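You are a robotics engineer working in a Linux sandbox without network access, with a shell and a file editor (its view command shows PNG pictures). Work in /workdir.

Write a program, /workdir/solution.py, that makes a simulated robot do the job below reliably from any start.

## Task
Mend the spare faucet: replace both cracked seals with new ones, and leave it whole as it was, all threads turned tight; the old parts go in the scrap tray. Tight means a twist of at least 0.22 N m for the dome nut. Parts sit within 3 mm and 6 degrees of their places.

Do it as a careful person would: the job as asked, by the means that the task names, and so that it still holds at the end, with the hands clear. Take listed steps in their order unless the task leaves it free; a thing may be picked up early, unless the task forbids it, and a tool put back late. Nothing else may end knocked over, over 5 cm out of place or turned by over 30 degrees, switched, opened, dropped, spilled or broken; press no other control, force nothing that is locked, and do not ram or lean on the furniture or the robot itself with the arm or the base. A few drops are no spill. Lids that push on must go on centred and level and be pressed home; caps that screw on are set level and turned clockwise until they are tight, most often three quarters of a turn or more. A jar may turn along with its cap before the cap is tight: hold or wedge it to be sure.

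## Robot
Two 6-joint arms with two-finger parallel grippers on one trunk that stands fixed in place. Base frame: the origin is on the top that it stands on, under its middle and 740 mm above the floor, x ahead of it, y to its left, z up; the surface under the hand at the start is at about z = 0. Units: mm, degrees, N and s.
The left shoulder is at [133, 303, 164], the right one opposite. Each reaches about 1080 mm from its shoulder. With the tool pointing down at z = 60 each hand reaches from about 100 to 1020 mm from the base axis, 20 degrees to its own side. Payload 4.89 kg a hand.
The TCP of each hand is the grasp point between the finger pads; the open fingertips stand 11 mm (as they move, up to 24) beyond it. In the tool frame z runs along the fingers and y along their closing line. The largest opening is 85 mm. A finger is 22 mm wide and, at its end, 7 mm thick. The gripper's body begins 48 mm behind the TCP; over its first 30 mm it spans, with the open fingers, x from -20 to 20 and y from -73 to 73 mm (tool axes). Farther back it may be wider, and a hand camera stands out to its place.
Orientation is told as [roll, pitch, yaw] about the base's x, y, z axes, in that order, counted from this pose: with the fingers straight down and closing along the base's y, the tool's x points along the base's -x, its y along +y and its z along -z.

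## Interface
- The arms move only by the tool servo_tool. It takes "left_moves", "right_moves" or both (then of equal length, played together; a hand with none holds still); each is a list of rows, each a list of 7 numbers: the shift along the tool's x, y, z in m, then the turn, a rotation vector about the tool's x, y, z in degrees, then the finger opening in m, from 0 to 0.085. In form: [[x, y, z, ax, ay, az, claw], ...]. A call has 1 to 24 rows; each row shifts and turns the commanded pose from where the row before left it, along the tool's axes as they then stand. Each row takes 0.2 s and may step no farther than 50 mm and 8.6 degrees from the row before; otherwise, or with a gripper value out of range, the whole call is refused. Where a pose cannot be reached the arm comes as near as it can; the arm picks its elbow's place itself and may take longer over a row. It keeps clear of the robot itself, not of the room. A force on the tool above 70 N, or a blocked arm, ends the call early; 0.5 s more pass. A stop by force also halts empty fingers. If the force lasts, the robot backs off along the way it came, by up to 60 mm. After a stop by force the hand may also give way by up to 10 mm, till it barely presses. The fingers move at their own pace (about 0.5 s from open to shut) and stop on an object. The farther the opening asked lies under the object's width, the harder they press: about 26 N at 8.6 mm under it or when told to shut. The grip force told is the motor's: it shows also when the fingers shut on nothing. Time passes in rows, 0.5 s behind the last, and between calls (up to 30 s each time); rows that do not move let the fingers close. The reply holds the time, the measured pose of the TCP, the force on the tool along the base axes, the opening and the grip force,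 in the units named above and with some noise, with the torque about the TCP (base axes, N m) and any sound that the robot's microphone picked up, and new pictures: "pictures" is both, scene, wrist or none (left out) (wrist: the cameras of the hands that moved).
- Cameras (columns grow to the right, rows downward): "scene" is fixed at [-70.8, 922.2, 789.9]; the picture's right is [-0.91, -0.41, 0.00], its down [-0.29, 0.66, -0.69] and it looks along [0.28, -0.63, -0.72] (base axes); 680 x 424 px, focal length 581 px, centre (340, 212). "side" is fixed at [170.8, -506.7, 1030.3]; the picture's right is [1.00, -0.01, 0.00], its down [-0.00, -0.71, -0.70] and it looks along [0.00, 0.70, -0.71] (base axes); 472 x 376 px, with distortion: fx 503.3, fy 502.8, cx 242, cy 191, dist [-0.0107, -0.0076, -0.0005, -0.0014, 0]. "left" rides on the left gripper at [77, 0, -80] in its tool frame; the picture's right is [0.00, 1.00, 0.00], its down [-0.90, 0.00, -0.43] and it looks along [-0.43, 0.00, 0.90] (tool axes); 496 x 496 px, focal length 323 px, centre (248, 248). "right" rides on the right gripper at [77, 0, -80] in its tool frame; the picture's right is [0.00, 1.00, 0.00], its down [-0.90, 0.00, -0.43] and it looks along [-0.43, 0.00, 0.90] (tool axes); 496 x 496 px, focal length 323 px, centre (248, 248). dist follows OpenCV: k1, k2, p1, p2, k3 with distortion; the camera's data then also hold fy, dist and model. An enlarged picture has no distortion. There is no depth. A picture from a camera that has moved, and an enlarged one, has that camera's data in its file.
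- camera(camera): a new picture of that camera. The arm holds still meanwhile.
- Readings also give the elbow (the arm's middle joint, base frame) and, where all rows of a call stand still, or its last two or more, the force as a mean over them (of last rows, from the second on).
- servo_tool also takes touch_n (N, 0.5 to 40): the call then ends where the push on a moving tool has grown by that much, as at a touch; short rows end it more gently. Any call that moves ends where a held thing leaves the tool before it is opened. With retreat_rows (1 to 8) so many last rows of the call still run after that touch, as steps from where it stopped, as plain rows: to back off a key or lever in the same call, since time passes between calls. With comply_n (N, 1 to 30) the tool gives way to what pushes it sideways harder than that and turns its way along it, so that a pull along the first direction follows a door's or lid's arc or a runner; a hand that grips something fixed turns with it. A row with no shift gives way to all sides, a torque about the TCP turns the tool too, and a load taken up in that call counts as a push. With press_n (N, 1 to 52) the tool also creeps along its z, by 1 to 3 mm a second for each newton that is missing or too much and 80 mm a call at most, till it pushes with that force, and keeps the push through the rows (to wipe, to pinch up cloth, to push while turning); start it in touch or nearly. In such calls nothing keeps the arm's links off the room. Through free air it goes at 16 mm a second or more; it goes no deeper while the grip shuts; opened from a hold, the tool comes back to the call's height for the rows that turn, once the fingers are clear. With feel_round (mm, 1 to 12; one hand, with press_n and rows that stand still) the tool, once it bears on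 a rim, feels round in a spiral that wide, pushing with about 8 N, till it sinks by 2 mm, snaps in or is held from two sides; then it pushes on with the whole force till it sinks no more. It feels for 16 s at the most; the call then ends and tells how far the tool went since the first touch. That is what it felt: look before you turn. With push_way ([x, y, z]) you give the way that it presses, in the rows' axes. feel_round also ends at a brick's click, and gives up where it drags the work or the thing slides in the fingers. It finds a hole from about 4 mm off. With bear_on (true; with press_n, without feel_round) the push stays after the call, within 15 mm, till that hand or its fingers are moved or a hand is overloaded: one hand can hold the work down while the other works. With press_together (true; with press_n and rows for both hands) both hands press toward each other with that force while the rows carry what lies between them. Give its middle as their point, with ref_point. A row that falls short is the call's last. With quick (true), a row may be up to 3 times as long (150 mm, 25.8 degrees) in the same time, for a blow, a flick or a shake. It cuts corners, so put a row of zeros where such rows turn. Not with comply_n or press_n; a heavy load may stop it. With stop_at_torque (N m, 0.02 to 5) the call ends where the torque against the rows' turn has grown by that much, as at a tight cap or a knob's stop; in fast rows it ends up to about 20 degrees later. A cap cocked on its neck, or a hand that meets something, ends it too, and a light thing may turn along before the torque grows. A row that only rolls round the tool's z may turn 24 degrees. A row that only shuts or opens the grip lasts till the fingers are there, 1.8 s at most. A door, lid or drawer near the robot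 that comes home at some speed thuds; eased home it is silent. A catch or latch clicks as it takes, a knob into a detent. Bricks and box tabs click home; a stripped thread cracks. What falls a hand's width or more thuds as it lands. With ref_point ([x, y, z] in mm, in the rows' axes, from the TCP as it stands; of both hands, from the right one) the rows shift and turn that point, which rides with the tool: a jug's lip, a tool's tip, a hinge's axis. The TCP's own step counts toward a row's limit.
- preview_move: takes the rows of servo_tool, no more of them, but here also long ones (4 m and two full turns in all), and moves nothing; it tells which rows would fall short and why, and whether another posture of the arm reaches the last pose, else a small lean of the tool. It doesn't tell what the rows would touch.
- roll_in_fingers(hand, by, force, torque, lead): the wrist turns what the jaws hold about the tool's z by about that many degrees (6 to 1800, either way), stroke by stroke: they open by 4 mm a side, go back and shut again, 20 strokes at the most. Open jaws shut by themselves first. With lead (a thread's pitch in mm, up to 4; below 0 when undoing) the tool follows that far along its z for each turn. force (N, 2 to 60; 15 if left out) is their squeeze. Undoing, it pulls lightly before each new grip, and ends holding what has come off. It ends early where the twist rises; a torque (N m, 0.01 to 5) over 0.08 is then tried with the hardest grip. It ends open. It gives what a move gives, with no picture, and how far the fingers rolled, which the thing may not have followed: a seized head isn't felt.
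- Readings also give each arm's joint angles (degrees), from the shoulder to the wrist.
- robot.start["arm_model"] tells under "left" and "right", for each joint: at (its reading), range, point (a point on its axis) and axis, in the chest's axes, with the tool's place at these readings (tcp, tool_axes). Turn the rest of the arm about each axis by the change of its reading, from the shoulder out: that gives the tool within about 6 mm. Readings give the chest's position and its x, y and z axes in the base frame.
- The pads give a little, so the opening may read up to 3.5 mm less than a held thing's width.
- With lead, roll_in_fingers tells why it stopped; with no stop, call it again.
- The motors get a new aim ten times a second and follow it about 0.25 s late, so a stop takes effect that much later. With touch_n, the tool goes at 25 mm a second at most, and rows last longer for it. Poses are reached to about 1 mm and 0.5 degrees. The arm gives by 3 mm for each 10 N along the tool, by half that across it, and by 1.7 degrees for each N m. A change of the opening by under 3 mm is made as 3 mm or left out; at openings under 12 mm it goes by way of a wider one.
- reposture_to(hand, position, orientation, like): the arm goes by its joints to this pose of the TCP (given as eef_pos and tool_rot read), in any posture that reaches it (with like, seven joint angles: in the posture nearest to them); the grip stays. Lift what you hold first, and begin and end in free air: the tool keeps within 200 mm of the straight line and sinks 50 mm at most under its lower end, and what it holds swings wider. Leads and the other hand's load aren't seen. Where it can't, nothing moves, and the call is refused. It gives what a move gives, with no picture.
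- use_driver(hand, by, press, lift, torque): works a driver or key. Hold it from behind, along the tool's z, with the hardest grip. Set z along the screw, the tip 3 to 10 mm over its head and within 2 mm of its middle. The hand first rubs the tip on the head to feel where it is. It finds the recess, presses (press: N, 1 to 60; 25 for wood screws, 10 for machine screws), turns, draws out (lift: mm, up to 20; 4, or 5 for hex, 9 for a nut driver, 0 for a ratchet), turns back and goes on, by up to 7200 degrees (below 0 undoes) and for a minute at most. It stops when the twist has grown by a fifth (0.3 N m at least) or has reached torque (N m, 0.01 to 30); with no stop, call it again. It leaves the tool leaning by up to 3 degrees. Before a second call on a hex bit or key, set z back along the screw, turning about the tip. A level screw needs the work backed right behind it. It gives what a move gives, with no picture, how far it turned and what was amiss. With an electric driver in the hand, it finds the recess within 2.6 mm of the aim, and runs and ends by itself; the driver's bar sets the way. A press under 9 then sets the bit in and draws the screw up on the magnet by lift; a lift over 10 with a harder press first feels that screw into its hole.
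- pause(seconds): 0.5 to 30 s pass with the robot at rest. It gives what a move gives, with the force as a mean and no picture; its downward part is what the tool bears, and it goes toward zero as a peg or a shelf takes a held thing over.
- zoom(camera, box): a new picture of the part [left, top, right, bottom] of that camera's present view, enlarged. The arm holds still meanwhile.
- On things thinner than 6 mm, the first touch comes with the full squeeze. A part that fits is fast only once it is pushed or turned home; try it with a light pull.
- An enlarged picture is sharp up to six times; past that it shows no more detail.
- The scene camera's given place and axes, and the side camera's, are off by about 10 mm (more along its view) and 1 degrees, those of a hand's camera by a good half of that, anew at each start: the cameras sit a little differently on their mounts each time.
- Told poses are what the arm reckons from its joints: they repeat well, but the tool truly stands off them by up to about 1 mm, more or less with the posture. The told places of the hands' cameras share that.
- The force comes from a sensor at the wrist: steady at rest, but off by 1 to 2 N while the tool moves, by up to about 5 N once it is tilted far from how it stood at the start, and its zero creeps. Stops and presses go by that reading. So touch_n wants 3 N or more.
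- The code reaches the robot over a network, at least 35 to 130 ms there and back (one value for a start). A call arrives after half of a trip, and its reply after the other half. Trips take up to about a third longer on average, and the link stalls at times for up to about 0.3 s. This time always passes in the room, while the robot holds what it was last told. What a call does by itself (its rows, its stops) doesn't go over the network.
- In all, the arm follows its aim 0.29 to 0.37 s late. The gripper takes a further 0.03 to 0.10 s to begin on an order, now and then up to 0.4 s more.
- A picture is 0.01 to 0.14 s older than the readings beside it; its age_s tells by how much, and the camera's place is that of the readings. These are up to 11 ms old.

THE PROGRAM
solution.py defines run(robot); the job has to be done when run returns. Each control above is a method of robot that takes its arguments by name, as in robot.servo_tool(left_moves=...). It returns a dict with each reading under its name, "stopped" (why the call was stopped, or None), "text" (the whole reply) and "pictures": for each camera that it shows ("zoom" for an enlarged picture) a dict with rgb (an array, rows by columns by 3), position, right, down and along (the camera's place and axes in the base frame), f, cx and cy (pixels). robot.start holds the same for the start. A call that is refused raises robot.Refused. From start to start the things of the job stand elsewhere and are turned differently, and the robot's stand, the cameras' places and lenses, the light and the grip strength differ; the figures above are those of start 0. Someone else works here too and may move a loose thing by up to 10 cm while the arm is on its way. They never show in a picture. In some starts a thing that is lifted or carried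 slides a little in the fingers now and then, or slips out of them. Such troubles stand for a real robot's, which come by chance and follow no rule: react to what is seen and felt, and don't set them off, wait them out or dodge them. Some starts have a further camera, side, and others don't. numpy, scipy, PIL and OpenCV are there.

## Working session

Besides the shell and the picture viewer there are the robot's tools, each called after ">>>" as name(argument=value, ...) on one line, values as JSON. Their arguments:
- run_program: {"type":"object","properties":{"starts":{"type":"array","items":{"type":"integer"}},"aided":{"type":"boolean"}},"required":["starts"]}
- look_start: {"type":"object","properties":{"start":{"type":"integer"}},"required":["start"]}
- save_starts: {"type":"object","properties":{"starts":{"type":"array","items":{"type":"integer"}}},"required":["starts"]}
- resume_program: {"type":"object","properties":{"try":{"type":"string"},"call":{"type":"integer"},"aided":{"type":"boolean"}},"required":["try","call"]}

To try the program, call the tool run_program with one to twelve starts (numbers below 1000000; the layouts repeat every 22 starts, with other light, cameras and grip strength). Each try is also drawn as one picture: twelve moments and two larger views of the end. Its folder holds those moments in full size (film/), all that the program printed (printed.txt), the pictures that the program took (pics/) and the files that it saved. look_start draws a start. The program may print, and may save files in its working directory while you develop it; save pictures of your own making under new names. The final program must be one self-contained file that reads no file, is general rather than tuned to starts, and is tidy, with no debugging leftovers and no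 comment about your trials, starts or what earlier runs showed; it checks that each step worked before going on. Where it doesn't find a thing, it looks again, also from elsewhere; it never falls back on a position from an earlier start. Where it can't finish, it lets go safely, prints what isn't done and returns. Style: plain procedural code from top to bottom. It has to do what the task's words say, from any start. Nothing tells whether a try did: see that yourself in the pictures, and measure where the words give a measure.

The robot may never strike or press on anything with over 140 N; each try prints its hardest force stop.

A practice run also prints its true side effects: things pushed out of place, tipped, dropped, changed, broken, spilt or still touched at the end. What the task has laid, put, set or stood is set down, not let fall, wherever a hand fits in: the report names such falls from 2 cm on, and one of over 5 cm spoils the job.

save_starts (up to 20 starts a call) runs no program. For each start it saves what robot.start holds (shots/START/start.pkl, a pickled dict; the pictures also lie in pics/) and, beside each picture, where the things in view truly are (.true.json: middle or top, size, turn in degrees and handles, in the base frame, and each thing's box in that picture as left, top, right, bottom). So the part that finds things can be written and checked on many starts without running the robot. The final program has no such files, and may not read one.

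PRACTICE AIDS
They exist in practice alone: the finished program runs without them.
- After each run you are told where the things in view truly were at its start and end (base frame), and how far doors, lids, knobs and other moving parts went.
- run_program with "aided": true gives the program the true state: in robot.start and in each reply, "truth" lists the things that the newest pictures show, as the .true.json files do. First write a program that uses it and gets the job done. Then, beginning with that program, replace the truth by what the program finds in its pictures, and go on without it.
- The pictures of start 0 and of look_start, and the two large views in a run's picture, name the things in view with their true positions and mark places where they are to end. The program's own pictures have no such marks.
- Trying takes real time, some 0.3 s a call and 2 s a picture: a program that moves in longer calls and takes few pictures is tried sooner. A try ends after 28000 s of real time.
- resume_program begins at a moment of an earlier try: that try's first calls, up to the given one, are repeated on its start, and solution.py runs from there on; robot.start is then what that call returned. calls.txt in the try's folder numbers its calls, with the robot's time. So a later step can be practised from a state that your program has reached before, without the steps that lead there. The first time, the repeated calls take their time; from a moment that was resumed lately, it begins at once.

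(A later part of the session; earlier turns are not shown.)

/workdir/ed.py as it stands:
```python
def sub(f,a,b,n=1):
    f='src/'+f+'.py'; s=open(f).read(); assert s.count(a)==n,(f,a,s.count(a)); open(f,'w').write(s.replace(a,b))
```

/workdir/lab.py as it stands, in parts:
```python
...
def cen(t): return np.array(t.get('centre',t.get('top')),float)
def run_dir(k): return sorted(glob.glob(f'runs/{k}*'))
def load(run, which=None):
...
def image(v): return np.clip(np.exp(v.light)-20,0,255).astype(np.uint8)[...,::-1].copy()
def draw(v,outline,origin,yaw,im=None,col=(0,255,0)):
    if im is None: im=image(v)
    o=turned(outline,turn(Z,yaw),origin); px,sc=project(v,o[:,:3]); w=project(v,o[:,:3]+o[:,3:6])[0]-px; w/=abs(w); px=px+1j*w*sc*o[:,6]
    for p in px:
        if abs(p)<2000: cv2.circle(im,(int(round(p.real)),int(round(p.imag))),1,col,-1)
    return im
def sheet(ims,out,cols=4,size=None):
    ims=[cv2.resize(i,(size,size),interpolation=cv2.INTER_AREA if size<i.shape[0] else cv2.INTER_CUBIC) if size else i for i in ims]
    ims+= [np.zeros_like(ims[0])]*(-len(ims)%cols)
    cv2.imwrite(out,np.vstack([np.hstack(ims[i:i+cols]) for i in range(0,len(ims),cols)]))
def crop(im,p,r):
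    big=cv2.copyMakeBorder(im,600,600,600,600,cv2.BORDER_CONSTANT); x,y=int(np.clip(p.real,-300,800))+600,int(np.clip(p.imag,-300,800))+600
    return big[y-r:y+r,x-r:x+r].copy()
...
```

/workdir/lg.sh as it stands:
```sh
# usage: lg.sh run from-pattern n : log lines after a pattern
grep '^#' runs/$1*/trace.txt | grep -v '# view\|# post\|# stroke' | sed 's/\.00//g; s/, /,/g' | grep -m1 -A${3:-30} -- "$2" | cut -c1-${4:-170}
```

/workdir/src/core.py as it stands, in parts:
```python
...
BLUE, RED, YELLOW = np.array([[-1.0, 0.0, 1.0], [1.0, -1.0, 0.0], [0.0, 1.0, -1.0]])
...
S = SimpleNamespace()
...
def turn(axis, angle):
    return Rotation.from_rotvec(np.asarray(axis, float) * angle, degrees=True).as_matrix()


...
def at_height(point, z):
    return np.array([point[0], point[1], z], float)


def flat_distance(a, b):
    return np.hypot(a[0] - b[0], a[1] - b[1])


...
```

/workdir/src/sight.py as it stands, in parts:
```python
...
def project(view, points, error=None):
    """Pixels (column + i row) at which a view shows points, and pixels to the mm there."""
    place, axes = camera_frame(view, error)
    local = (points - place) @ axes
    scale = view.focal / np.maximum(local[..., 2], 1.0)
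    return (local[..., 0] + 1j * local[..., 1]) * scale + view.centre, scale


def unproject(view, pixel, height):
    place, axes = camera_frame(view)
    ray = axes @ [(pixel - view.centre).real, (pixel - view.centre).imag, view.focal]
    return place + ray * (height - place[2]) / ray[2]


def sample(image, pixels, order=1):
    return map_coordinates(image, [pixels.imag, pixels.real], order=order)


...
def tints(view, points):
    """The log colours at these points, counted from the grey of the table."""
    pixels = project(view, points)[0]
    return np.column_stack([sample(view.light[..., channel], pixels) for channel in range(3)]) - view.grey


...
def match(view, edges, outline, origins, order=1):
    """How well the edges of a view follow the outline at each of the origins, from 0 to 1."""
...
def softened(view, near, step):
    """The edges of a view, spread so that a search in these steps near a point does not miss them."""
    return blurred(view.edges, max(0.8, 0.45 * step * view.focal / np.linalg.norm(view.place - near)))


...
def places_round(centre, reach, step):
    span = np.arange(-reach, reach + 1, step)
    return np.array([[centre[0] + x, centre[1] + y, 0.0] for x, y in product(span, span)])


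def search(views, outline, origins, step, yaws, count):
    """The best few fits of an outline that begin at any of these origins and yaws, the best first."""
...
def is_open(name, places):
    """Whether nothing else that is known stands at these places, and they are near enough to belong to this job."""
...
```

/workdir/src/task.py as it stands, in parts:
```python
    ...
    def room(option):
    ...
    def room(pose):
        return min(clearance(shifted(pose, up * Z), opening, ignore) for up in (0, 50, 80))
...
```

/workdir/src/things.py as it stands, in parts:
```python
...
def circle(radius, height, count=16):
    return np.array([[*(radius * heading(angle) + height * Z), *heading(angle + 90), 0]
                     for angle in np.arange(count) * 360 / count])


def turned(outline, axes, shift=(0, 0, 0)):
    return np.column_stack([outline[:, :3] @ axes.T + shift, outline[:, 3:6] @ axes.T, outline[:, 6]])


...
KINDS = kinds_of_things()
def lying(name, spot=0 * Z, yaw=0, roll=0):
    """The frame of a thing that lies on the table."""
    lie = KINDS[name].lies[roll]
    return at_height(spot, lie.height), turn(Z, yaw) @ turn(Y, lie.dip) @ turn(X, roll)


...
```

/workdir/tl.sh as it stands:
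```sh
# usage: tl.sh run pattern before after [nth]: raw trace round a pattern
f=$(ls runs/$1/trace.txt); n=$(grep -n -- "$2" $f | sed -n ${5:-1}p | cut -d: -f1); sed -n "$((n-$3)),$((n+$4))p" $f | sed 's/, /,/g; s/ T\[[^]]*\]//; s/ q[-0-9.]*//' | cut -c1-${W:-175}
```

```bash
cd /workdir && f=runs/068_start110/trace.txt; n=$(grep -n "== put the spout on 0" $f | cut -d: -f1); sed -n "$n,$((n+62))p" $f | sed 's/, /,/g; s/ q[-0-9.]*//' | cut -c1-190
```

```text
# == put the spout on 0 496.80
499.7 p[419.8,744.6,234.7] r[0.0,25.3,0.2] F[-0.6,0.7,0.9] T[-0.08,-0.15,0.05] w50.5/0.0 e[-0.5,-0.2,0.1]  
# view 32 [419.8,744.6,234.7]
#   sight spout [[[385.00,746.00],339,0,0.65,1,1],[[403.00,740.00],164,0,0.50,1,1],[[296.00,667.00],266,0,0.42,1,0]]
507.7 p[455.6,731.3,186.4] r[0.0,25.3,0.2] F[0.0,0.4,0.8] T[-0.03,-0.05,0.04] w50.5/0.1 e[-0.6,-0.4,0.1]  
# view 33 [455.6,731.3,186.4]
511.4 p[409.7,690.6,184.3] r[0.0,-4.6,75.2] F[-0.3,0.4,0.2] T[-0.07,-0.02,0.0] w50.5/0.0 e[-0.6,-0.6,-0.1]  
# view 34 [409.7,690.6,184.3]
#   sight spout [[[385.00,745.00],339,0,0.59,1,1],[[401.00,736.00],141,0,0.33,1,1],[[372.00,731.00],320,-94,0.21,1,1]]
# located spout [384.7,745.2,0.0] 339.09 0 0.59 [TRUE,[452.00,707.00,28.00],-31.00,13]
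514.1 p[409.8,690.5,184.3] r[0.0,-4.6,75.1] F[-0.3,0.5,0.6] T[-0.07,-0.02,0.01] w54.5/0.0 e[-0.5,-0.7,-0.1]  
517.8 p[452.1,718.9,102.6] r[-0.1,12.9,-20.9] F[-0.2,0.4,0.8] T[-0.05,-0.05,0.02] w54.5/0.1 e[-1.4,0.1,0.5]  
# view 35 [452.1,718.9,102.6]
# again spout [0.1,0.1,0.0] 0.49 1.00
519.1 p[446.4,721.6,64.8] r[0.3,13.3,-20.8] F[0.0,0.0,1.0] T[-0.02,-0.03,0.02] w54.5/0.1 e[0.9,-0.3,-0.3]  
521.1 p[438.8,724.5,33.4] r[0.3,13.3,-20.8] F[-0.1,0.7,0.6] T[-0.1,-0.03,0.04] w54.5/0.1 e[-0.0,0.0,-0.5] {'touch_n': 5} 
522.4 p[438.9,724.4,33.9] r[0.4,13.2,-20.6] F[-0.3,0.4,2.0] T[0.01,-0.12,0.09] w21.1/33.0 e[0.1,-0.1,-0.0]  
524.3 p[439.0,724.0,83.0] r[0.3,13.3,-20.8] F[-0.4,0.2,-2.3] T[-0.01,-0.02,0.01] w20.8/32.5 e[0.2,-0.5,-0.9]  
527.4 p[291.2,483.7,186.0] r[0.1,0.2,-44.6] F[-0.1,0.6,-2.1] T[-0.06,0.01,0.0] w20.8/32.3 e[0.5,-0.6,-1.5]  
528.5 p[290.6,483.5,162.6] r[0.1,0.3,-45.1] F[-0.1,0.6,-1.8] T[-0.05,0.04,0.01] w20.8/32.8 e[-0.1,-0.8,0.1]  
529.3 p[290.6,483.5,162.8] r[0.1,0.3,-45.1] F[0.0,0.7,-1.5] T[-0.06,0.02,0.02] w20.8/32.8 e[-0.1,-0.8,0.3]  
532.6 p[290.5,484.1,143.2] r[0.1,0.3,-45.1] F[-0.1,1.0,-2.1] T[-0.1,0.03,0.02] w20.8/33.0 e[-0.2,-0.2,-0.3] {'touch_n': 3} 
534.6 p[293.9,487.0,143.4] r[0.0,0.3,-44.9] F[0.0,0.3,-2.1] T[-0.04,0.02,0.0] w20.8/32.6 e[-1.6,-2.0,0.2] {'touch_n': 3} stopped in row 7 (left hand): the force on the tool changed by as muc
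536.9 p[289.6,482.7,143.1] r[0.2,0.3,-45.6] F[0.7,0.7,-2.1] T[0.0,0.05,-0.06] w20.8/33.1 e[4.1,3.5,-0.1] {'touch_n': 3} stopped in row 9 (left hand): the force on the tool changed by as much
# probe [4.46,-1.63]
538.0 p[291.6,485.2,142.7] r[0.2,0.4,-45.0] F[-0.2,0.4,-2.0] T[-0.02,-0.02,-0.01] w20.8/32.8 e[0.1,0.1,-0.5]  
540.2 p[294.9,482.0,142.6] r[0.2,0.4,-45.0] F[-0.2,0.9,-2.4] T[-0.05,0.05,0.0] w20.8/32.7 e[-1.5,1.9,-0.6] {'touch_n': 3} stopped in row 8 (left hand): the force on the tool changed by as mu
542.6 p[290.5,486.0,142.9] r[0.1,0.4,-45.0] F[0.9,-0.2,-2.5] T[-0.07,0.04,0.01] w20.8/32.7 e[3.9,-4.1,-0.3] {'touch_n': 3} stopped in row 9 (left hand): the force on the tool changed by as m
# probe [4.59,-1.35]
543.7 p[292.1,483.7,143.4] r[0.0,0.1,-45.0] F[0.2,0.4,-2.1] T[-0.02,0.08,0.0] w20.8/32.5 e[-0.5,-0.2,0.2]  
545.9 p[292.4,483.9,123.6] r[0.0,0.0,-45.0] F[-0.1,0.4,-2.5] T[-0.1,-0.01,0.03] w20.8/32.4 e[-0.2,-0.0,35.6] {'touch_n': 5} stopped in row 8 (left hand): the force on the tool changed by as 
# slid to 32.60
546.7 p[292.3,484.0,127.2] r[0.0,0.1,-45.1] F[-0.4,0.6,-2.7] T[-0.01,-0.02,-0.01] w20.8/32.9 e[-0.1,0.1,0.6]  
548.0 p[292.8,484.4,127.5] r[0.0,0.1,-45.0] F[-0.5,0.0,-2.5] T[-0.07,0.02,0.03] w20.8/32.7 e[-4.5,-4.5,0.3] {'touch_n': 3} stopped in row 3 (left hand): the force on the tool changed by as m
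549.4 p[292.3,483.8,127.4] r[0.0,0.1,-45.1] F[0.2,0.8,-1.9] T[-0.01,-0.05,-0.05] w20.8/33.1 e[5.0,4.7,0.2] {'touch_n': 3} stopped in row 4 (left hand): the force on the tool changed by as mu
# probe [0.64,-0.14]
550.3 p[292.3,483.8,127.4] r[0.0,0.1,-45.1] F[0.2,0.8,-2.2] T[0.02,-0.06,-0.06] w20.8/32.7 e[-0.2,-0.4,0.2]  
551.7 p[292.9,483.7,126.8] r[0.0,0.1,-45.0] F[-0.7,1.1,-2.6] T[-0.05,0.04,0.02] w20.8/33.2 e[-4.5,4.5,-0.4] {'touch_n': 3} stopped in row 4 (left hand): the force on the tool changed by as m
553.0 p[292.2,484.4,127.1] r[0.0,0.0,-45.0] F[0.2,0.5,-2.5] T[-0.09,0.02,0.02] w20.8/32.8 e[4.7,-4.7,-0.1] {'touch_n': 3} stopped in row 4 (left hand): the force on the tool changed by as mu
# probe [0.64,-0.35]
553.9 p[292.0,484.1,126.6] r[-0.1,0.1,-45.4] F[0.0,-0.8,-1.7] T[-0.07,0.09,0.05] w20.8/33.0 e[-0.6,0.0,-0.6]  
555.2 p[292.3,483.8,123.4] r[0.0,0.0,-45.5] F[0.1,0.3,-2.6] T[-0.16,0.01,0.04] w20.8/32.6 e[-0.3,-0.3,35.4] {'touch_n': 6} stopped in row 3 (left hand): the force on the tool changed by as m
# slid to 32.40
556.0 p[292.1,483.8,126.4] r[0.0,0.1,-45.5] F[0.1,1.0,-2.4] T[-0.1,0.01,0.0] w20.8/32.6 e[-0.2,0.0,0.0]  
557.3 p[292.6,484.1,126.8] r[-0.2,0.2,-45.4] F[0.2,0.7,-2.3] T[-0.08,0.08,0.01] w20.8/32.7 e[-4.5,-4.6,0.4] {'touch_n': 3} stopped in row 3 (left hand): the force on the tool changed by as m
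558.7 p[292.2,483.8,127.2] r[0.0,0.1,-45.5] F[1.1,1.2,-2.0] T[-0.07,0.05,-0.05] w20.8/33.2 e[5.1,4.9,0.8] {'touch_n': 3} stopped in row 4 (left hand): the force on the tool changed by as muc
# probe [0.57,0.07]
559.6 p[292.1,483.7,125.7] r[0.0,0.1,-45.5] F[0.5,1.0,-1.9] T[-0.1,0.03,-0.01] w20.8/32.9 e[-0.2,-0.3,-0.7]  
561.0 p[292.9,483.2,126.3] r[-0.1,0.2,-45.5] F[-0.4,0.9,-2.2] T[-0.07,0.04,0.0] w20.8/32.5 e[-4.3,4.2,-0.1] {'touch_n': 3} stopped in row 4 (left hand): the force on the tool changed by as m
562.4 p[292.2,483.8,125.8] r[-0.1,0.1,-45.4] F[0.3,-0.4,-2.6] T[-0.07,-0.02,0.01] w20.8/33.2 e[4.8,-5.2,-0.6] {'touch_n': 3} stopped in row 4 (left hand): the force on the tool changed by as
# probe [0.99,0.07]
563.3 p[292.2,483.8,125.8] r[-0.1,0.1,-45.4] F[0.3,-0.4,-2.4] T[-0.06,0.0,0.01] w20.8/32.6 e[-0.5,0.2,-0.6]  
564.6 p[292.8,483.5,122.1] r[-0.1,0.0,-45.4] F[-0.1,-1.0,-2.7] T[-0.07,-0.03,0.05] w20.8/33.3 e[0.1,-0.1,34.1] {'touch_n': 9} stopped in row 4 (left hand): the force on the tool changed by a
# slid to 31.10
565.5 p[292.6,483.3,125.4] r[0.0,0.1,-45.5] F[0.7,0.1,-2.3] T[-0.03,0.06,-0.01] w20.8/32.8 e[-0.2,-0.2,0.3]  
566.6 p[292.8,483.5,125.6] r[-0.1,0.1,-45.4] F[0.2,-0.3,-2.5] T[-0.09,0.07,0.05] w20.8/32.7 e[-4.8,-4.7,0.2] {'touch_n': 3} stopped in row 3 (left hand): the force on the tool changed by as 
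568.0 p[292.3,482.8,125.9] r[0.1,0.1,-45.6] F[0.6,0.7,-2.3] T[-0.07,0.01,-0.02] w20.8/32.7 e[4.7,4.4,0.5] {'touch_n': 3} stopped in row 4 (left hand): the force on the tool changed by as muc
# probe [0.28,-0.56]
568.9 p[292.3,483.2,125.4] r[0.1,-0.1,-45.6] F[2.0,-1.2,-1.6] T[-0.15,-0.05,-0.01] w20.8/32.5 e[-0.2,-0.0,0.0]  
570.4 p[293.4,482.6,125.6] r[0.0,0.4,-45.5] F[0.3,1.2,-2.2] T[-0.14,0.09,-0.01] w20.8/33.1 e[-4.0,4.4,0.2] {'touch_n': 3} stopped in row 4 (left hand): the force on the tool changed by as mu
571.8 p[292.7,483.4,125.4] r[0.0,0.2,-45.4] F[0.5,0.2,-1.9] T[-0.07,0.02,-0.01] w20.8/32.6 e[5.1,-4.8,0.0] {'touch_n': 3} stopped in row 4 (left hand): the force on the tool changed by as mu
# probe [1.06,-0.00]
572.7 p[292.7,483.4,125.4] r[0.0,0.2,-45.4] F[0.5,0.6,-2.2] T[-0.09,0.03,-0.01] w20.8/32.8 e[-0.2,0.6,0.0]  
```

```bash
cd /workdir && cat > t1.py <<'EOF'
from lab import *
ims=[]
for run,idx,org,yaw in (('runs/068_start110',(33,34),(384.7,745.2,0),339.09),):
    K,V=load(run,idx)
    foot,axes=lying('spout'); o=turned(KINDS['spout'].lies[0].outline,axes,foot)
    for i in idx:
        im=draw(V[i],o,np.array(org),yaw); im=draw(V[i],o,np.array([385,746,0]),329,im,(0,0,255)); ims.append(im)
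        print([ (y,round(float(match(V[i],softened(V[i],np.array(org),1.5),turned(o,turn(Z,y)),np.array([385,746,0.]))),2)) for y in range(321,345,2)])
sheet(ims,'o.png',2)
EOF
python3 t1.py
```

```text
[(321, 0.31), (323, 0.33), (325, 0.36), (327, 0.35), (329, 0.42), (331, 0.5), (333, 0.52), (335, 0.55), (337, 0.53), (339, 0.58), (341, 0.52), (343, 0.46)]
[(321, 0.45), (323, 0.53), (325, 0.53), (327, 0.53), (329, 0.59), (331, 0.65), (333, 0.56), (335, 0.58), (337, 0.57), (339, 0.52), (341, 0.42), (343, 0.37)]
```

View /workdir/o.png

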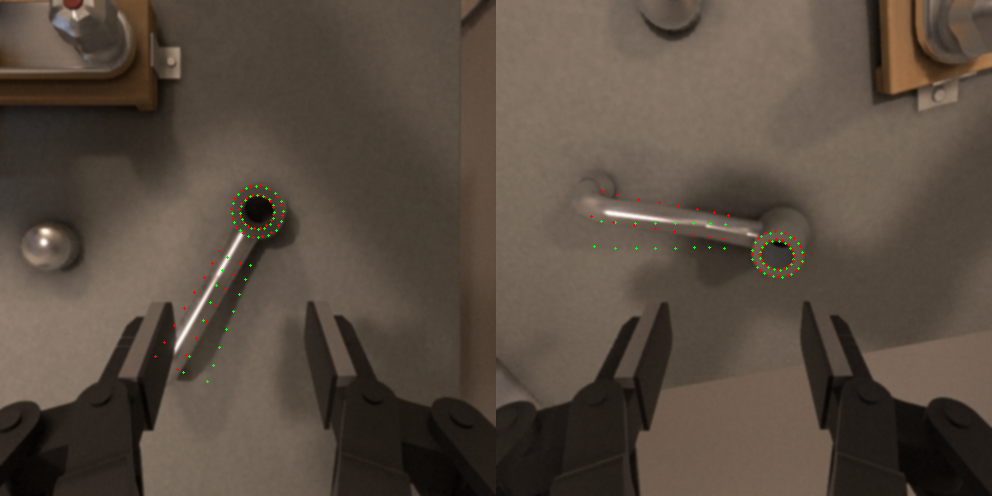

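```bash
cd /workdir && sh lg.sh 068_start117 "== check the scrap" 22 220; echo; sh lg.sh 068_start121 "== scrap it" 16 220; echo; grep -h "in tray\|sight old" runs/068_*/trace.txt | grep -B1 "in tray" | grep -v '^--' | sed 's/\.00//g; s/, /,/g; s/#   sight old seal//' | paste - - | cut -c1-190 | grep -v "tray \[\]$"
```

```text
# == check the scrap tray 0 1111.70
#   sight tray [[[255,394],263,0,0.83,1,1],[[255,394],263,0,0.83,1,1],[[255,394],83,0,0.83,1,1]]
#   sight tray [[[255,394],262,0,0.75,0,1],[[255,394],262,0,0.75,0,1],[[255,394],82,0,0.74,0,1]]
# located tray [240.3,380.5,0.0] 172.54 0 0.41 [TRUE,[256,396,4],82,None]
#   sight old seal [[[264,419],0,0,0.63,1,1],[[253,373],0,0,0.60,1,1],[[278,346],0,0,0.32,0,1]]
# in tray [[253.0,372.8,0.0]]
#   sight old seal [[[263,418],0,0,0.64,1,1],[[162,427],144,90,0.73,0,1],[[185,420],315,90,0.70,0,1]]
#   sight old seal [[[264,419],0,0,0.59,1,1],[[293,379],82,90,0.48,0,1],[[235,441],0,0,0.29,0,1]]
# located old seal [263.9,418.9,0.0] 0 0 0.59 [TRUE,[265,419,9],167,0]
# again old seal [-0.7,-1.7,0.0] 0.64 1
# TROUBLE the fingers did not pass the seal [276.0,415.2,36.0]
# == check the scrap tray 1 1140.90
#   sight tray [[[255,395],262,0,0.84,1,1],[[255,395],82,0,0.84,1,1],[[110,299],100,0,0.61,0,1]]
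#   sight tray [[[255,395],262,0,0.83,1,1],[[255,395],262,0,0.83,1,1],[[255,395],82,0,0.83,1,1]]
# located tray [254.9,394.7,0.0] 262.20 0 0.83 [TRUE,[256,396,4],82,None]
#   sight old seal [[[253,372],0,0,0.62,1,1],[[264,419],0,0,0.60,1,1],[[234,441],0,0,0.28,0,1]]
# in tray [[253.0,372.4,0.0],[263.7,418.8,0.0]]

# == scrap it 0 304.30
#   sight tray [[[182,312],276,0,0.66,1,1],[[182,312],96,0,0.66,1,1],[[181,312],96,0,0.66,1,1]]
#   sight tray [[[185,312],276,0,0.60,1,1],[[185,312],276,0,0.60,1,1],[[185,312],96,0,0.60,1,1]]
# located tray [184.8,311.6,0.0] 275.68 0 0.60 [TRUE,[184,312,4],-84,None]
#   sight old seal [[[192,292],0,0,0.39,1,1],[[210,369],0,0,0.18,0,1],[[153,257],0,0,0.17,0,1]]
# in tray []
#   sight old seal [[[347,178],0,0,0.77,0,1],[[394,405],0,0,0.73,0,1],[[221,349],95,90,0.61,0,1]]
#   sight old seal [[[347,179],0,0,0.78,0,1],[[395,405],0,0,0.75,0,1],[[210,249],188,90,0.69,0,1]]
#   sight old seal [[[293,144],269,90,0.28,1,1],[[282,97],91,90,0.23,0,1],[[287,107],262,90,0.21,1,1]]
#   sight old seal [[[263,213],180,90,0.40,0,1],[[280,160],95,90,0.26,0,1],[[277,193],94,90,0.22,1,1]]
#   sight old seal [[[347,178],0,0,0.73,0,1],[[207,248],185,90,0.82,0,1],[[198,258],5,90,0.81,0,1]]
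#   sight old seal [[[523,399],254,90,0.77,1,0],[[208,248],188,90,0.73,0,1],[[189,246],188,90,0.73,0,1]]
#   sight old seal [[[393,405],0,0,0.76,0,1],[[300,510],274,90,0.55,1,0],[[191,292],0,0,0.46,1,1]]
#   sight old seal [[[346,178],0,0,0.74,0,1],[[193,294],0,0,0.55,1,1],[[346,178],287,90,0.45,0,1]]
#   sight old seal [[[192,294],0,0,0.63,1,1],[[346,180],0,0,0.59,0,1],[[243,320],286,90,0.63,0,1]]
#   sight old seal [[[294,129],267,90,0.45,1,1],[[294,150],268,90,0.40,0,1],[[292,189],262,90,0.37,1,1]]
# located old seal [293.5,129.5,0.0] 267.46 90 0.45 [TRUE,[191,293,9],-71,0]

 [[[151,234],0,0,0.56,1,1],[[151,203],0,0,0.33,0,1],[[194,248],0,0,0.24,0,1]]	# in tray [[150.6,234.3,0.0]]
 [[[152,234],0,0,0.54,1,1],[[80,269],0,0,0.22,0,1],[[151,203],0,0,0.21,0,1]]	# in tray [[152.2,234.5,0.0]]
 [[[119,271],0,0,0.60,1,1],[[153,235],0,0,0.59,1,1],[[173,266],0,0,0.26,0,1]]	# in tray [[118.5,270.7,0.0],[153.0,235.3,0.0]]
 [[[151,234],0,0,0.59,1,1],[[116,270],0,0,0.59,1,1],[[189,246],0,0,0.23,0,1]]	# in tray [[150.8,234.1,0.0],[116.3,270.4,0.0]]
 [[[263,419],0,0,0.63,1,1],[[278,347],0,0,0.28,0,1],[[234,438],0,0,0.22,0,1]]	# in tray [[263.4,418.7,0.0]]
 [[[263,419],0,0,0.60,1,1],[[234,441],0,0,0.27,0,1],[[217,356],0,0,0.21,0,1]]	# in tray [[263.4,418.9,0.0]]
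 [[[252,371],0,0,0.67,1,1],[[263,417],0,0,0.64,1,1],[[293,440],0,0,0.28,0,1]]	# in tray [[252.1,371.1,0.0],[263.1,417.2,0.0]]
 [[[264,419],0,0,0.63,1,1],[[253,373],0,0,0.60,1,1],[[278,346],0,0,0.32,0,1]]	# in tray [[253.0,372.8,0.0]]
 [[[253,372],0,0,0.62,1,1],[[264,419],0,0,0.60,1,1],[[234,441],0,0,0.28,0,1]]	# in tray [[253.0,372.4,0.0],[263.7,418.8,0.0]]
 [[[153,185],0,0,0.59,1,1],[[110,175],0,0,0.30,0,1],[[165,157],0,0,0.22,0,1]]	# in tray [[153.2,185.2,0.0]]
 [[[153,185],0,0,0.58,1,1],[[109,174],0,0,0.29,0,1],[[142,258],0,0,0.21,0,1]]	# in tray [[152.6,185.1,0.0]]
 [[[153,185],0,0,0.56,1,1],[[168,231],0,0,0.48,1,1],[[167,158],0,0,0.34,0,1]]	# in tray [[153.4,185.4,0.0],[168.2,230.9,0.0]]
 [[[151,184],0,0,0.58,1,1],[[167,230],0,0,0.55,1,1],[[198,243],0,0,0.21,0,1]]	# in tray [[151.3,184.4,0.0],[167.3,230.0,0.0]]
 [[[159,143],0,0,0.61,1,1],[[168,216],0,0,0.27,0,1],[[123,118],0,0,0.26,0,1]]	# in tray [[158.5,143.0,0.0]]
 [[[158,143],0,0,0.61,1,1],[[125,116],0,0,0.26,0,1],[[110,205],0,0,0.25,0,1]]	# in tray [[158.4,142.9,0.0]]
 [[[159,143],0,0,0.63,1,1],[[167,216],0,0,0.25,0,1],[[126,116],0,0,0.25,0,1]]	# in tray [[158.6,143.3,0.0]]
 [[[159,143],0,0,0.64,1,1],[[151,191],0,0,0.56,1,1],[[125,116],0,0,0.28,0,1]]	# in tray [[159.2,142.6,0.0],[150.7,190.5,0.0]]
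 [[[149,189],0,0,0.64,1,1],[[158,141],0,0,0.62,1,1],[[185,127],0,0,0.30,0,1]]	# in tray [[149.1,189.1,0.0],[157.5,140.8,0.0]]
 [[[224,253],0,0,0.55,1,1],[[225,220],0,0,0.29,0,1],[[266,269],0,0,0.21,0,1]]	# in tray [[223.6,253.2,0.0]]
 [[[226,254],0,0,0.58,1,1],[[160,285],0,0,0.18,0,1],[[196,329],0,0,0.16,0,1]]	# in tray [[225.8,253.6,0.0]]
 [[[224,253],0,0,0.69,1,1],[[188,285],0,0,0.60,1,1],[[228,221],0,0,0.20,0,1]]	# in tray [[223.9,252.7,0.0],[187.8,285.0,0.0]]
 [[[224,253],0,0,0.66,1,1],[[187,285],0,0,0.60,1,1],[[263,265],0,0,0.21,0,1]]	# in tray [[223.6,252.7,0.0],[187.5,285.0,0.0]]
 [[[194,294],0,0,0.45,1,1],[[154,262],0,0,0.18,0,1],[[225,270],0,0,0.17,0,1]]	# in tray [[193.6,294.4,0.0]]
 [[[193,293],0,0,0.43,1,1],[[225,274],0,0,0.19,0,1],[[153,263],0,0,0.19,0,1]]	# in tray [[192.8,293.1,0.0]]
 [[[192,291],0,0,0.44,1,1],[[186,336],0,0,0.41,1,1],[[220,271],0,0,0.27,0,1]]	# in tray [[192.0,291.4,0.0]]
 [[[185,337],0,0,0.49,1,1],[[192,291],0,0,0.47,1,1],[[215,267],0,0,0.16,0,1]]	# in tray [[185.3,336.7,0.0],[191.9,291.4,0.0]]
 [[[193,292],0,0,0.43,1,1],[[187,337],0,0,0.42,1,1],[[153,262],0,0,0.21,0,1]]	# in tray [[193.2,292.1,0.0]]
 [[[192,294],0,0,0.42,1,1],[[187,337],0,0,0.40,1,1],[[154,262],0,0,0.20,0,1]]	# in tray [[192.5,293.5,0.0]]
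 [[[192,293],0,0,0.42,1,1],[[187,337],0,0,0.40,1,1],[[225,272],0,0,0.20,0,1]]	# in tray [[192.3,293.3,0.0]]
 [[[186,336],0,0,0.47,1,1],[[191,292],0,0,0.39,1,1],[[154,257],0,0,0.17,0,1]]	# in tray [[185.8,336.1,0.0]]
 [[[318,238],0,0,0.65,1,1],[[338,215],0,0,0.24,0,1],[[280,219],0,0,0.21,0,1]]	# in tray [[317.5,238.3,0.0]]
 [[[318,239],0,0,0.62,1,1],[[280,220],0,0,0.22,0,1],[[338,216],0,0,0.21,0,1]]	# in tray [[317.8,238.7,0.0]]
 [[[323,285],0,0,0.62,1,1],[[318,236],0,0,0.60,1,1],[[280,216],0,0,0.23,0,1]]	# in tray [[322.9,284.8,0.0],[318.4,236.1,0.0]]
 [[[317,235],0,0,0.72,1,1],[[321,284],0,0,0.62,1,1],[[353,308],0,0,0.20,0,1]]	# in tray [[316.8,235.1,0.0],[321.0,284.2,0.0]]
 [[[323,421],0,0,0.57,1,1],[[355,419],0,0,0.31,0,1],[[318,466],0,0,0.24,0,1]]	# in tray [[322.6,421.2,0.0]]
 [[[323,422],0,0,0.58,1,1],[[323,464],0,0,0.22,0,1],[[323,463],0,0,0.22,0,1]]	# in tray [[323.2,421.6,0.0]]
 [[[284,394],0,0,0.66,1,1],[[323,421],0,0,0.56,1,1],[[355,419],0,0,0.32,0,1]]	# in tray [[284.0,394.3,0.0],[323.0,421.3,0.0]]
 [[[285,397],0,0,0.59,1,1],[[324,424],0,0,0.50,1,1],[[286,364],0,0,0.27,0,1]]	# in tray [[284.8,397.1,0.0],[323.7,424.4,0.0]]
```

```bash
cd /workdir && grep -n -B8 "located tray \[240.3" runs/068_start117/trace.txt | grep view; grep -B8 "located tray \[184.8, 311.6" runs/068_start121/trace.txt | grep view | head -3;  grep -B8 "located old seal \[293.5" runs/068_start121/trace.txt | grep view | head -3; ls runs/068_start117/pics | tail -8
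```

```text
835-# view 64 [273.4, 425.4, 234.4]
838-# view 65 [273.1, 423.8, 166.9]
840-# view 66 [255.2, 352.0, 164.8]
# view 13 [218.1, 321.3, 234.5]
# view 14 [218.4, 320.8, 166.7]
# view 15 [205.9, 275.0, 164.8]
# view 32 [285.3, 82.5, 324.0]
# view 33 [278.1, 132.7, 162.7]
# view 34 [297.5, 206.2, 161.2]
697_left.json
697_left.png
703_left.json
703_left.png
705_left.json
705_left.png
707_left.json
707_left.png
```

```bash
cd /workdir && cat > t1.py <<'EOF'
from lab import *
ims=[]
for run,idx in (('runs/068_start117',(64,65,66)),('runs/068_start121',(20,21,33))):
    K,V=load(run,idx)
    for i in idx:
        ims.append(image(V[i])); print(V[i].grey*10)
sheet(ims,'o.png',3,400)
EOF
python3 t1.py
```

```text
[50.3 48.2 47.1]
[49.3 46.4 45.6]
[48.8 47.5 46.5]
[47.8 46.9 46.3]
[47.4 46.7 46.2]
[49.1 48.3 47.9]
```

View /workdir/o.png

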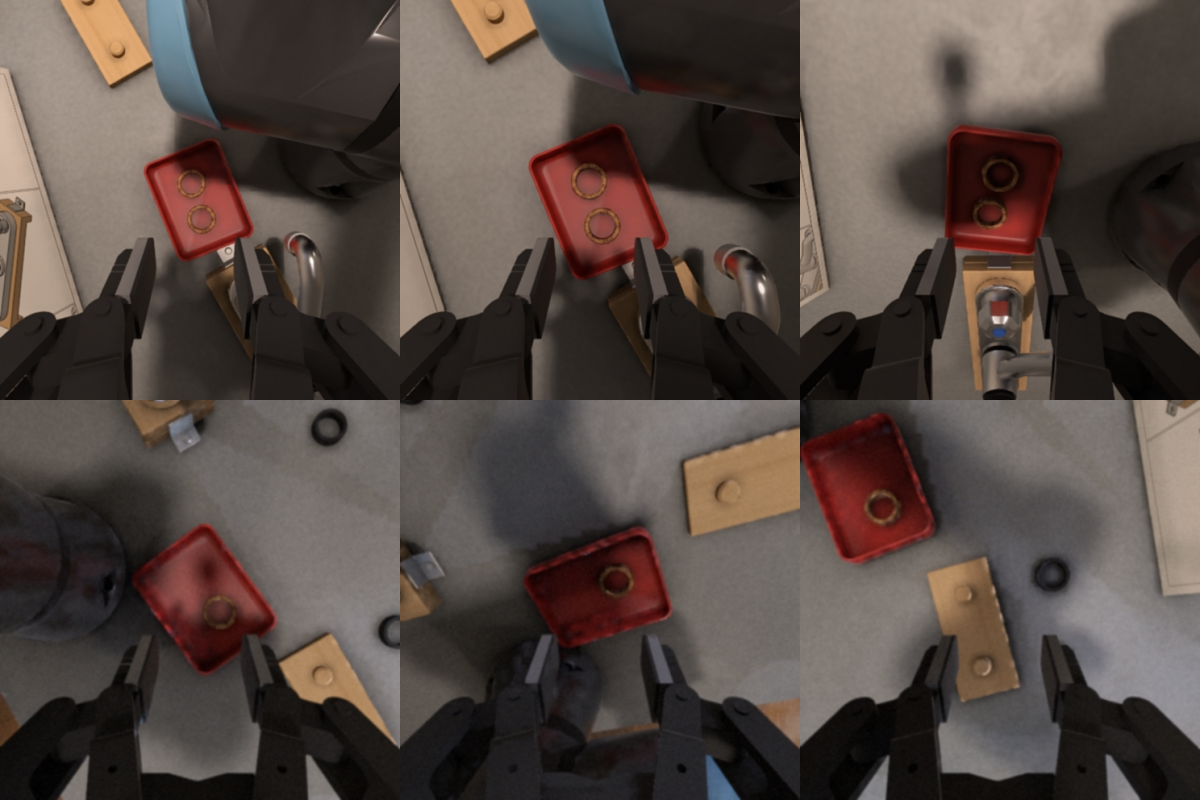

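```bash
cd /workdir && cat > e1.py <<'EOF'
from ed import sub
sub('sight',"    view.grey = np.median(view.light[view.free > 0], axis=0)\n",
"    light = view.light[view.free > 0]\n    view.grey = np.median(light - light[:, 1:2], axis=0) + np.median(light[:, 1])\n")
EOF
python3 e1.py; cat > t2.py <<'EOF'
from lab import *
part=int(sys.argv[1]); rows=[]
runs=[r for p in ('068','056','058_start1') for r in run_dir(p)][part::2]
for run in runs:
    K,_=load(run,()); idx=[i for i in range(len(K)) if i%4==1]
    for i in idx:
        K,V=load(run,(i,)); v=V[i]; S.mount_error=K[-1]['mount']; S.room=K[-1]['room']; S.room={k:S.room[k] for k in ('faucet','post','mast','leaflet')}; S.post=at_height(S.room['post'][0],0)
        kind=KINDS['old seal']; origins=places_round(unproject(v,v.centre,0),int(min(200,0.6*v.place[2])),4); origins=origins[is_open('old seal',origins)]
        if not len(origins): continue
        for roll in (0,90):
            foot,axes=lying('old seal',roll=roll); o=turned(kind.lies[roll].outline,axes,foot); size=np.linalg.norm(o[:,:2],axis=1).mean()
            yaws=(0,) if roll==0 else np.arange(0,180,np.degrees(1.3*4/size))
            for fit in search([v],o,origins,4,yaws,8):
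                fit.roll=roll; lab='none'
                for t in K[i]['truth']:
                    if t['name'] in ('seal','cracked seal','dome nut') and flat_distance(cen(t),fit.origin)<7 and cen(t)[2]<20: lab=t['name']
                f,a=lying('old seal',fit.origin,fit.yaw,roll)
                wall=np.vstack([circle(15.75,h,24)[:,:3] for h in (5,10)])
                rows.append(dict(run=run,i=i,roll=roll,score=fit.score,lab=lab,origin=fit.origin,yaw=fit.yaw,h=v.place[2],wall=tints(v,f+wall@a.T),rnd=tints(v,fit.origin+circle(30,0,24)[:,:3]),hole=tints(v,fit.origin+circle(5,5,8)[:,:3]),
                     free=sample(v.free,project(v,fit.origin+circle(30,0,24)[:,:3])[0],0).mean()))
    pickle.dump(rows,open(f'/tmp/cand{part}.pkl','wb'))
EOF
(OMP_NUM_THREADS=1 timeout 560 python3 t2.py 0 & OMP_NUM_THREADS=1 timeout 560 python3 t2.py 1; wait); ls -la /tmp/cand*
```

```text
-rw-r--r-- 1 agent agent 2180092 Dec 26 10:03 /tmp/cand0.pkl
-rw-r--r-- 1 agent agent 3673072 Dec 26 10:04 /tmp/cand1.pkl
```

```bash
cd /workdir && cat > t3.py <<'EOF'
import pickle, numpy as np
R=pickle.load(open('/tmp/cand0.pkl','rb'))+pickle.load(open('/tmp/cand1.pkl','rb'))
Y=np.array([0,1,-1.]); np.set_printoptions(precision=2,suppress=True,linewidth=200)
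q=lambda a:np.quantile(a,[0,.02,.1,.5,.9,.98,1]) if len(a) else None
for roll in (0,90):
  for lab in ('cracked seal','seal','dome nut','none'):
    r=[x for x in R if x['roll']==roll and x['lab']==lab and x['score']>0.28]
    if not r: continue
    print(roll,lab,len(r),'score',q([x['score'] for x in r]))
    print('    yel q75',q([np.quantile(x['wall']@Y,.75) for x in r]))
    print('    yel med - round q85',q([np.median(x['wall']@Y)-np.quantile(x['rnd']@Y,.85) for x in r]))
    print('    dark',q([np.median(x['wall'])-np.median(x['rnd']) for x in r]))
    print('    dark vs q15',q([np.median(x['wall'])-np.quantile(x['rnd'].mean(1),.15) for x in r]))
EOF
python3 t3.py
```

```text
0 cracked seal 139 score [0.29 0.35 0.46 0.6  0.71 0.8  0.84]
    yel q75 [0.19 0.2  0.24 0.27 0.31 0.35 0.35]
    yel med - round q85 [0.02 0.1  0.15 0.22 0.28 0.3  0.32]
    dark [-0.25 -0.14 -0.04  0.17  0.45  0.58  0.72]
    dark vs q15 [-0.25 -0.11  0.01  0.33  0.6   0.85  4.56]
0 seal 125 score [0.3  0.37 0.53 0.75 0.86 0.88 0.91]
    yel q75 [-0.06 -0.06 -0.04 -0.02 -0.01  0.    0.02]
    yel med - round q85 [-0.08 -0.06 -0.05 -0.03 -0.02 -0.01 -0.  ]
    dark [-1.4  -1.06 -0.97 -0.85 -0.76 -0.69 -0.62]
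    dark vs q15 [-1.03 -0.92 -0.87 -0.78 -0.45  0.04  3.54]
0 dome nut 19 score [0.28 0.28 0.29 0.37 0.42 0.44 0.45]
    yel q75 [-0.01 -0.01 -0.01  0.    0.02  0.02  0.02]
    yel med - round q85 [-0.03 -0.03 -0.03 -0.02 -0.01 -0.   -0.  ]
    dark [-0.14 -0.14 -0.13  0.21  0.37  0.48  0.49]
    dark vs q15 [-0.07 -0.07 -0.04  0.39  0.53  0.68  0.72]
0 none 274 score [0.28 0.28 0.29 0.31 0.42 0.51 0.54]
    yel q75 [-0.07 -0.02 -0.01  0.03  0.19  0.27  0.72]
    yel med - round q85 [-0.21 -0.16 -0.07 -0.02  0.    0.1   0.18]
    dark [-0.84 -0.64 -0.42 -0.16  0.17  0.51  1.1 ]
    dark vs q15 [-0.34 -0.18 -0.09  0.18  0.64  1.38  4.95]
90 cracked seal 12 score [0.33 0.33 0.34 0.4  0.47 0.56 0.59]
    yel q75 [0.2  0.2  0.22 0.25 0.28 0.28 0.28]
    yel med - round q85 [0.03 0.03 0.04 0.11 0.17 0.2  0.2 ]
    dark [-0.19 -0.19 -0.14  0.13  0.35  0.36  0.36]
    dark vs q15 [-0.29 -0.23 -0.02  0.33  0.38  0.6   0.67]
90 seal 11 score [0.3  0.3  0.31 0.4  0.5  0.53 0.54]
    yel q75 [-0.04 -0.03 -0.03 -0.01  0.    0.01  0.01]
    yel med - round q85 [-0.04 -0.04 -0.04 -0.03 -0.01 -0.01 -0.01]
    dark [-0.95 -0.94 -0.88 -0.81 -0.78 -0.67 -0.65]
    dark vs q15 [-0.86 -0.85 -0.81 -0.73 -0.63 -0.58 -0.56]
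90 none 1978 score [0.28 0.29 0.33 0.49 0.73 0.87 0.93]
    yel q75 [-0.27 -0.04 -0.01  0.02  0.12  0.25  0.98]
    yel med - round q85 [-0.8  -0.3  -0.19 -0.02  0.02  0.05  0.23]
    dark [-1.34 -0.92 -0.66 -0.19  0.29  0.63  1.04]
    dark vs q15 [-0.91 -0.51 -0.28  0.12  0.69  1.1   5.18]
```

```bash
cd /workdir && cat > t4.py <<'EOF'
from lab import *
R=pickle.load(open('/tmp/cand0.pkl','rb'))+pickle.load(open('/tmp/cand1.pkl','rb'))
ims=[]
for x in R:
    if x['lab']!='none' or x['score']<(0.4 if x['roll'] else 0.35): continue
    brown=np.median(x['wall']@YELLOW)-np.quantile(x['rnd']@YELLOW,.85)>0.08
    black=np.median(x['wall'])-np.quantile(x['rnd'],.1 if x['roll'] else .5)<-0.45 and np.quantile(x['wall']@YELLOW,.75)<0.11
    if brown or black:
        K,V=load(x['run'],(x['i'],)); v=V[x['i']]; foot,axes=lying('old seal',roll=x['roll']); o=turned(KINDS['old seal'].lies[x['roll']].outline,axes,foot)
        im=crop(draw(v,o[::4],x['origin'],x['yaw']),project(v,x['origin'])[0],50); im=cv2.resize(im,(130,130))
        cv2.putText(im,f"{'br' if brown else 'bl'} {x['roll']} {x['score']:.2f}",(2,12),0,0.42,(0,255,255),1); ims.append(im)
print(len(ims)); sheet(ims[:60],'o.png',10)
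EOF
python3 t4.py
```

```text
17
```

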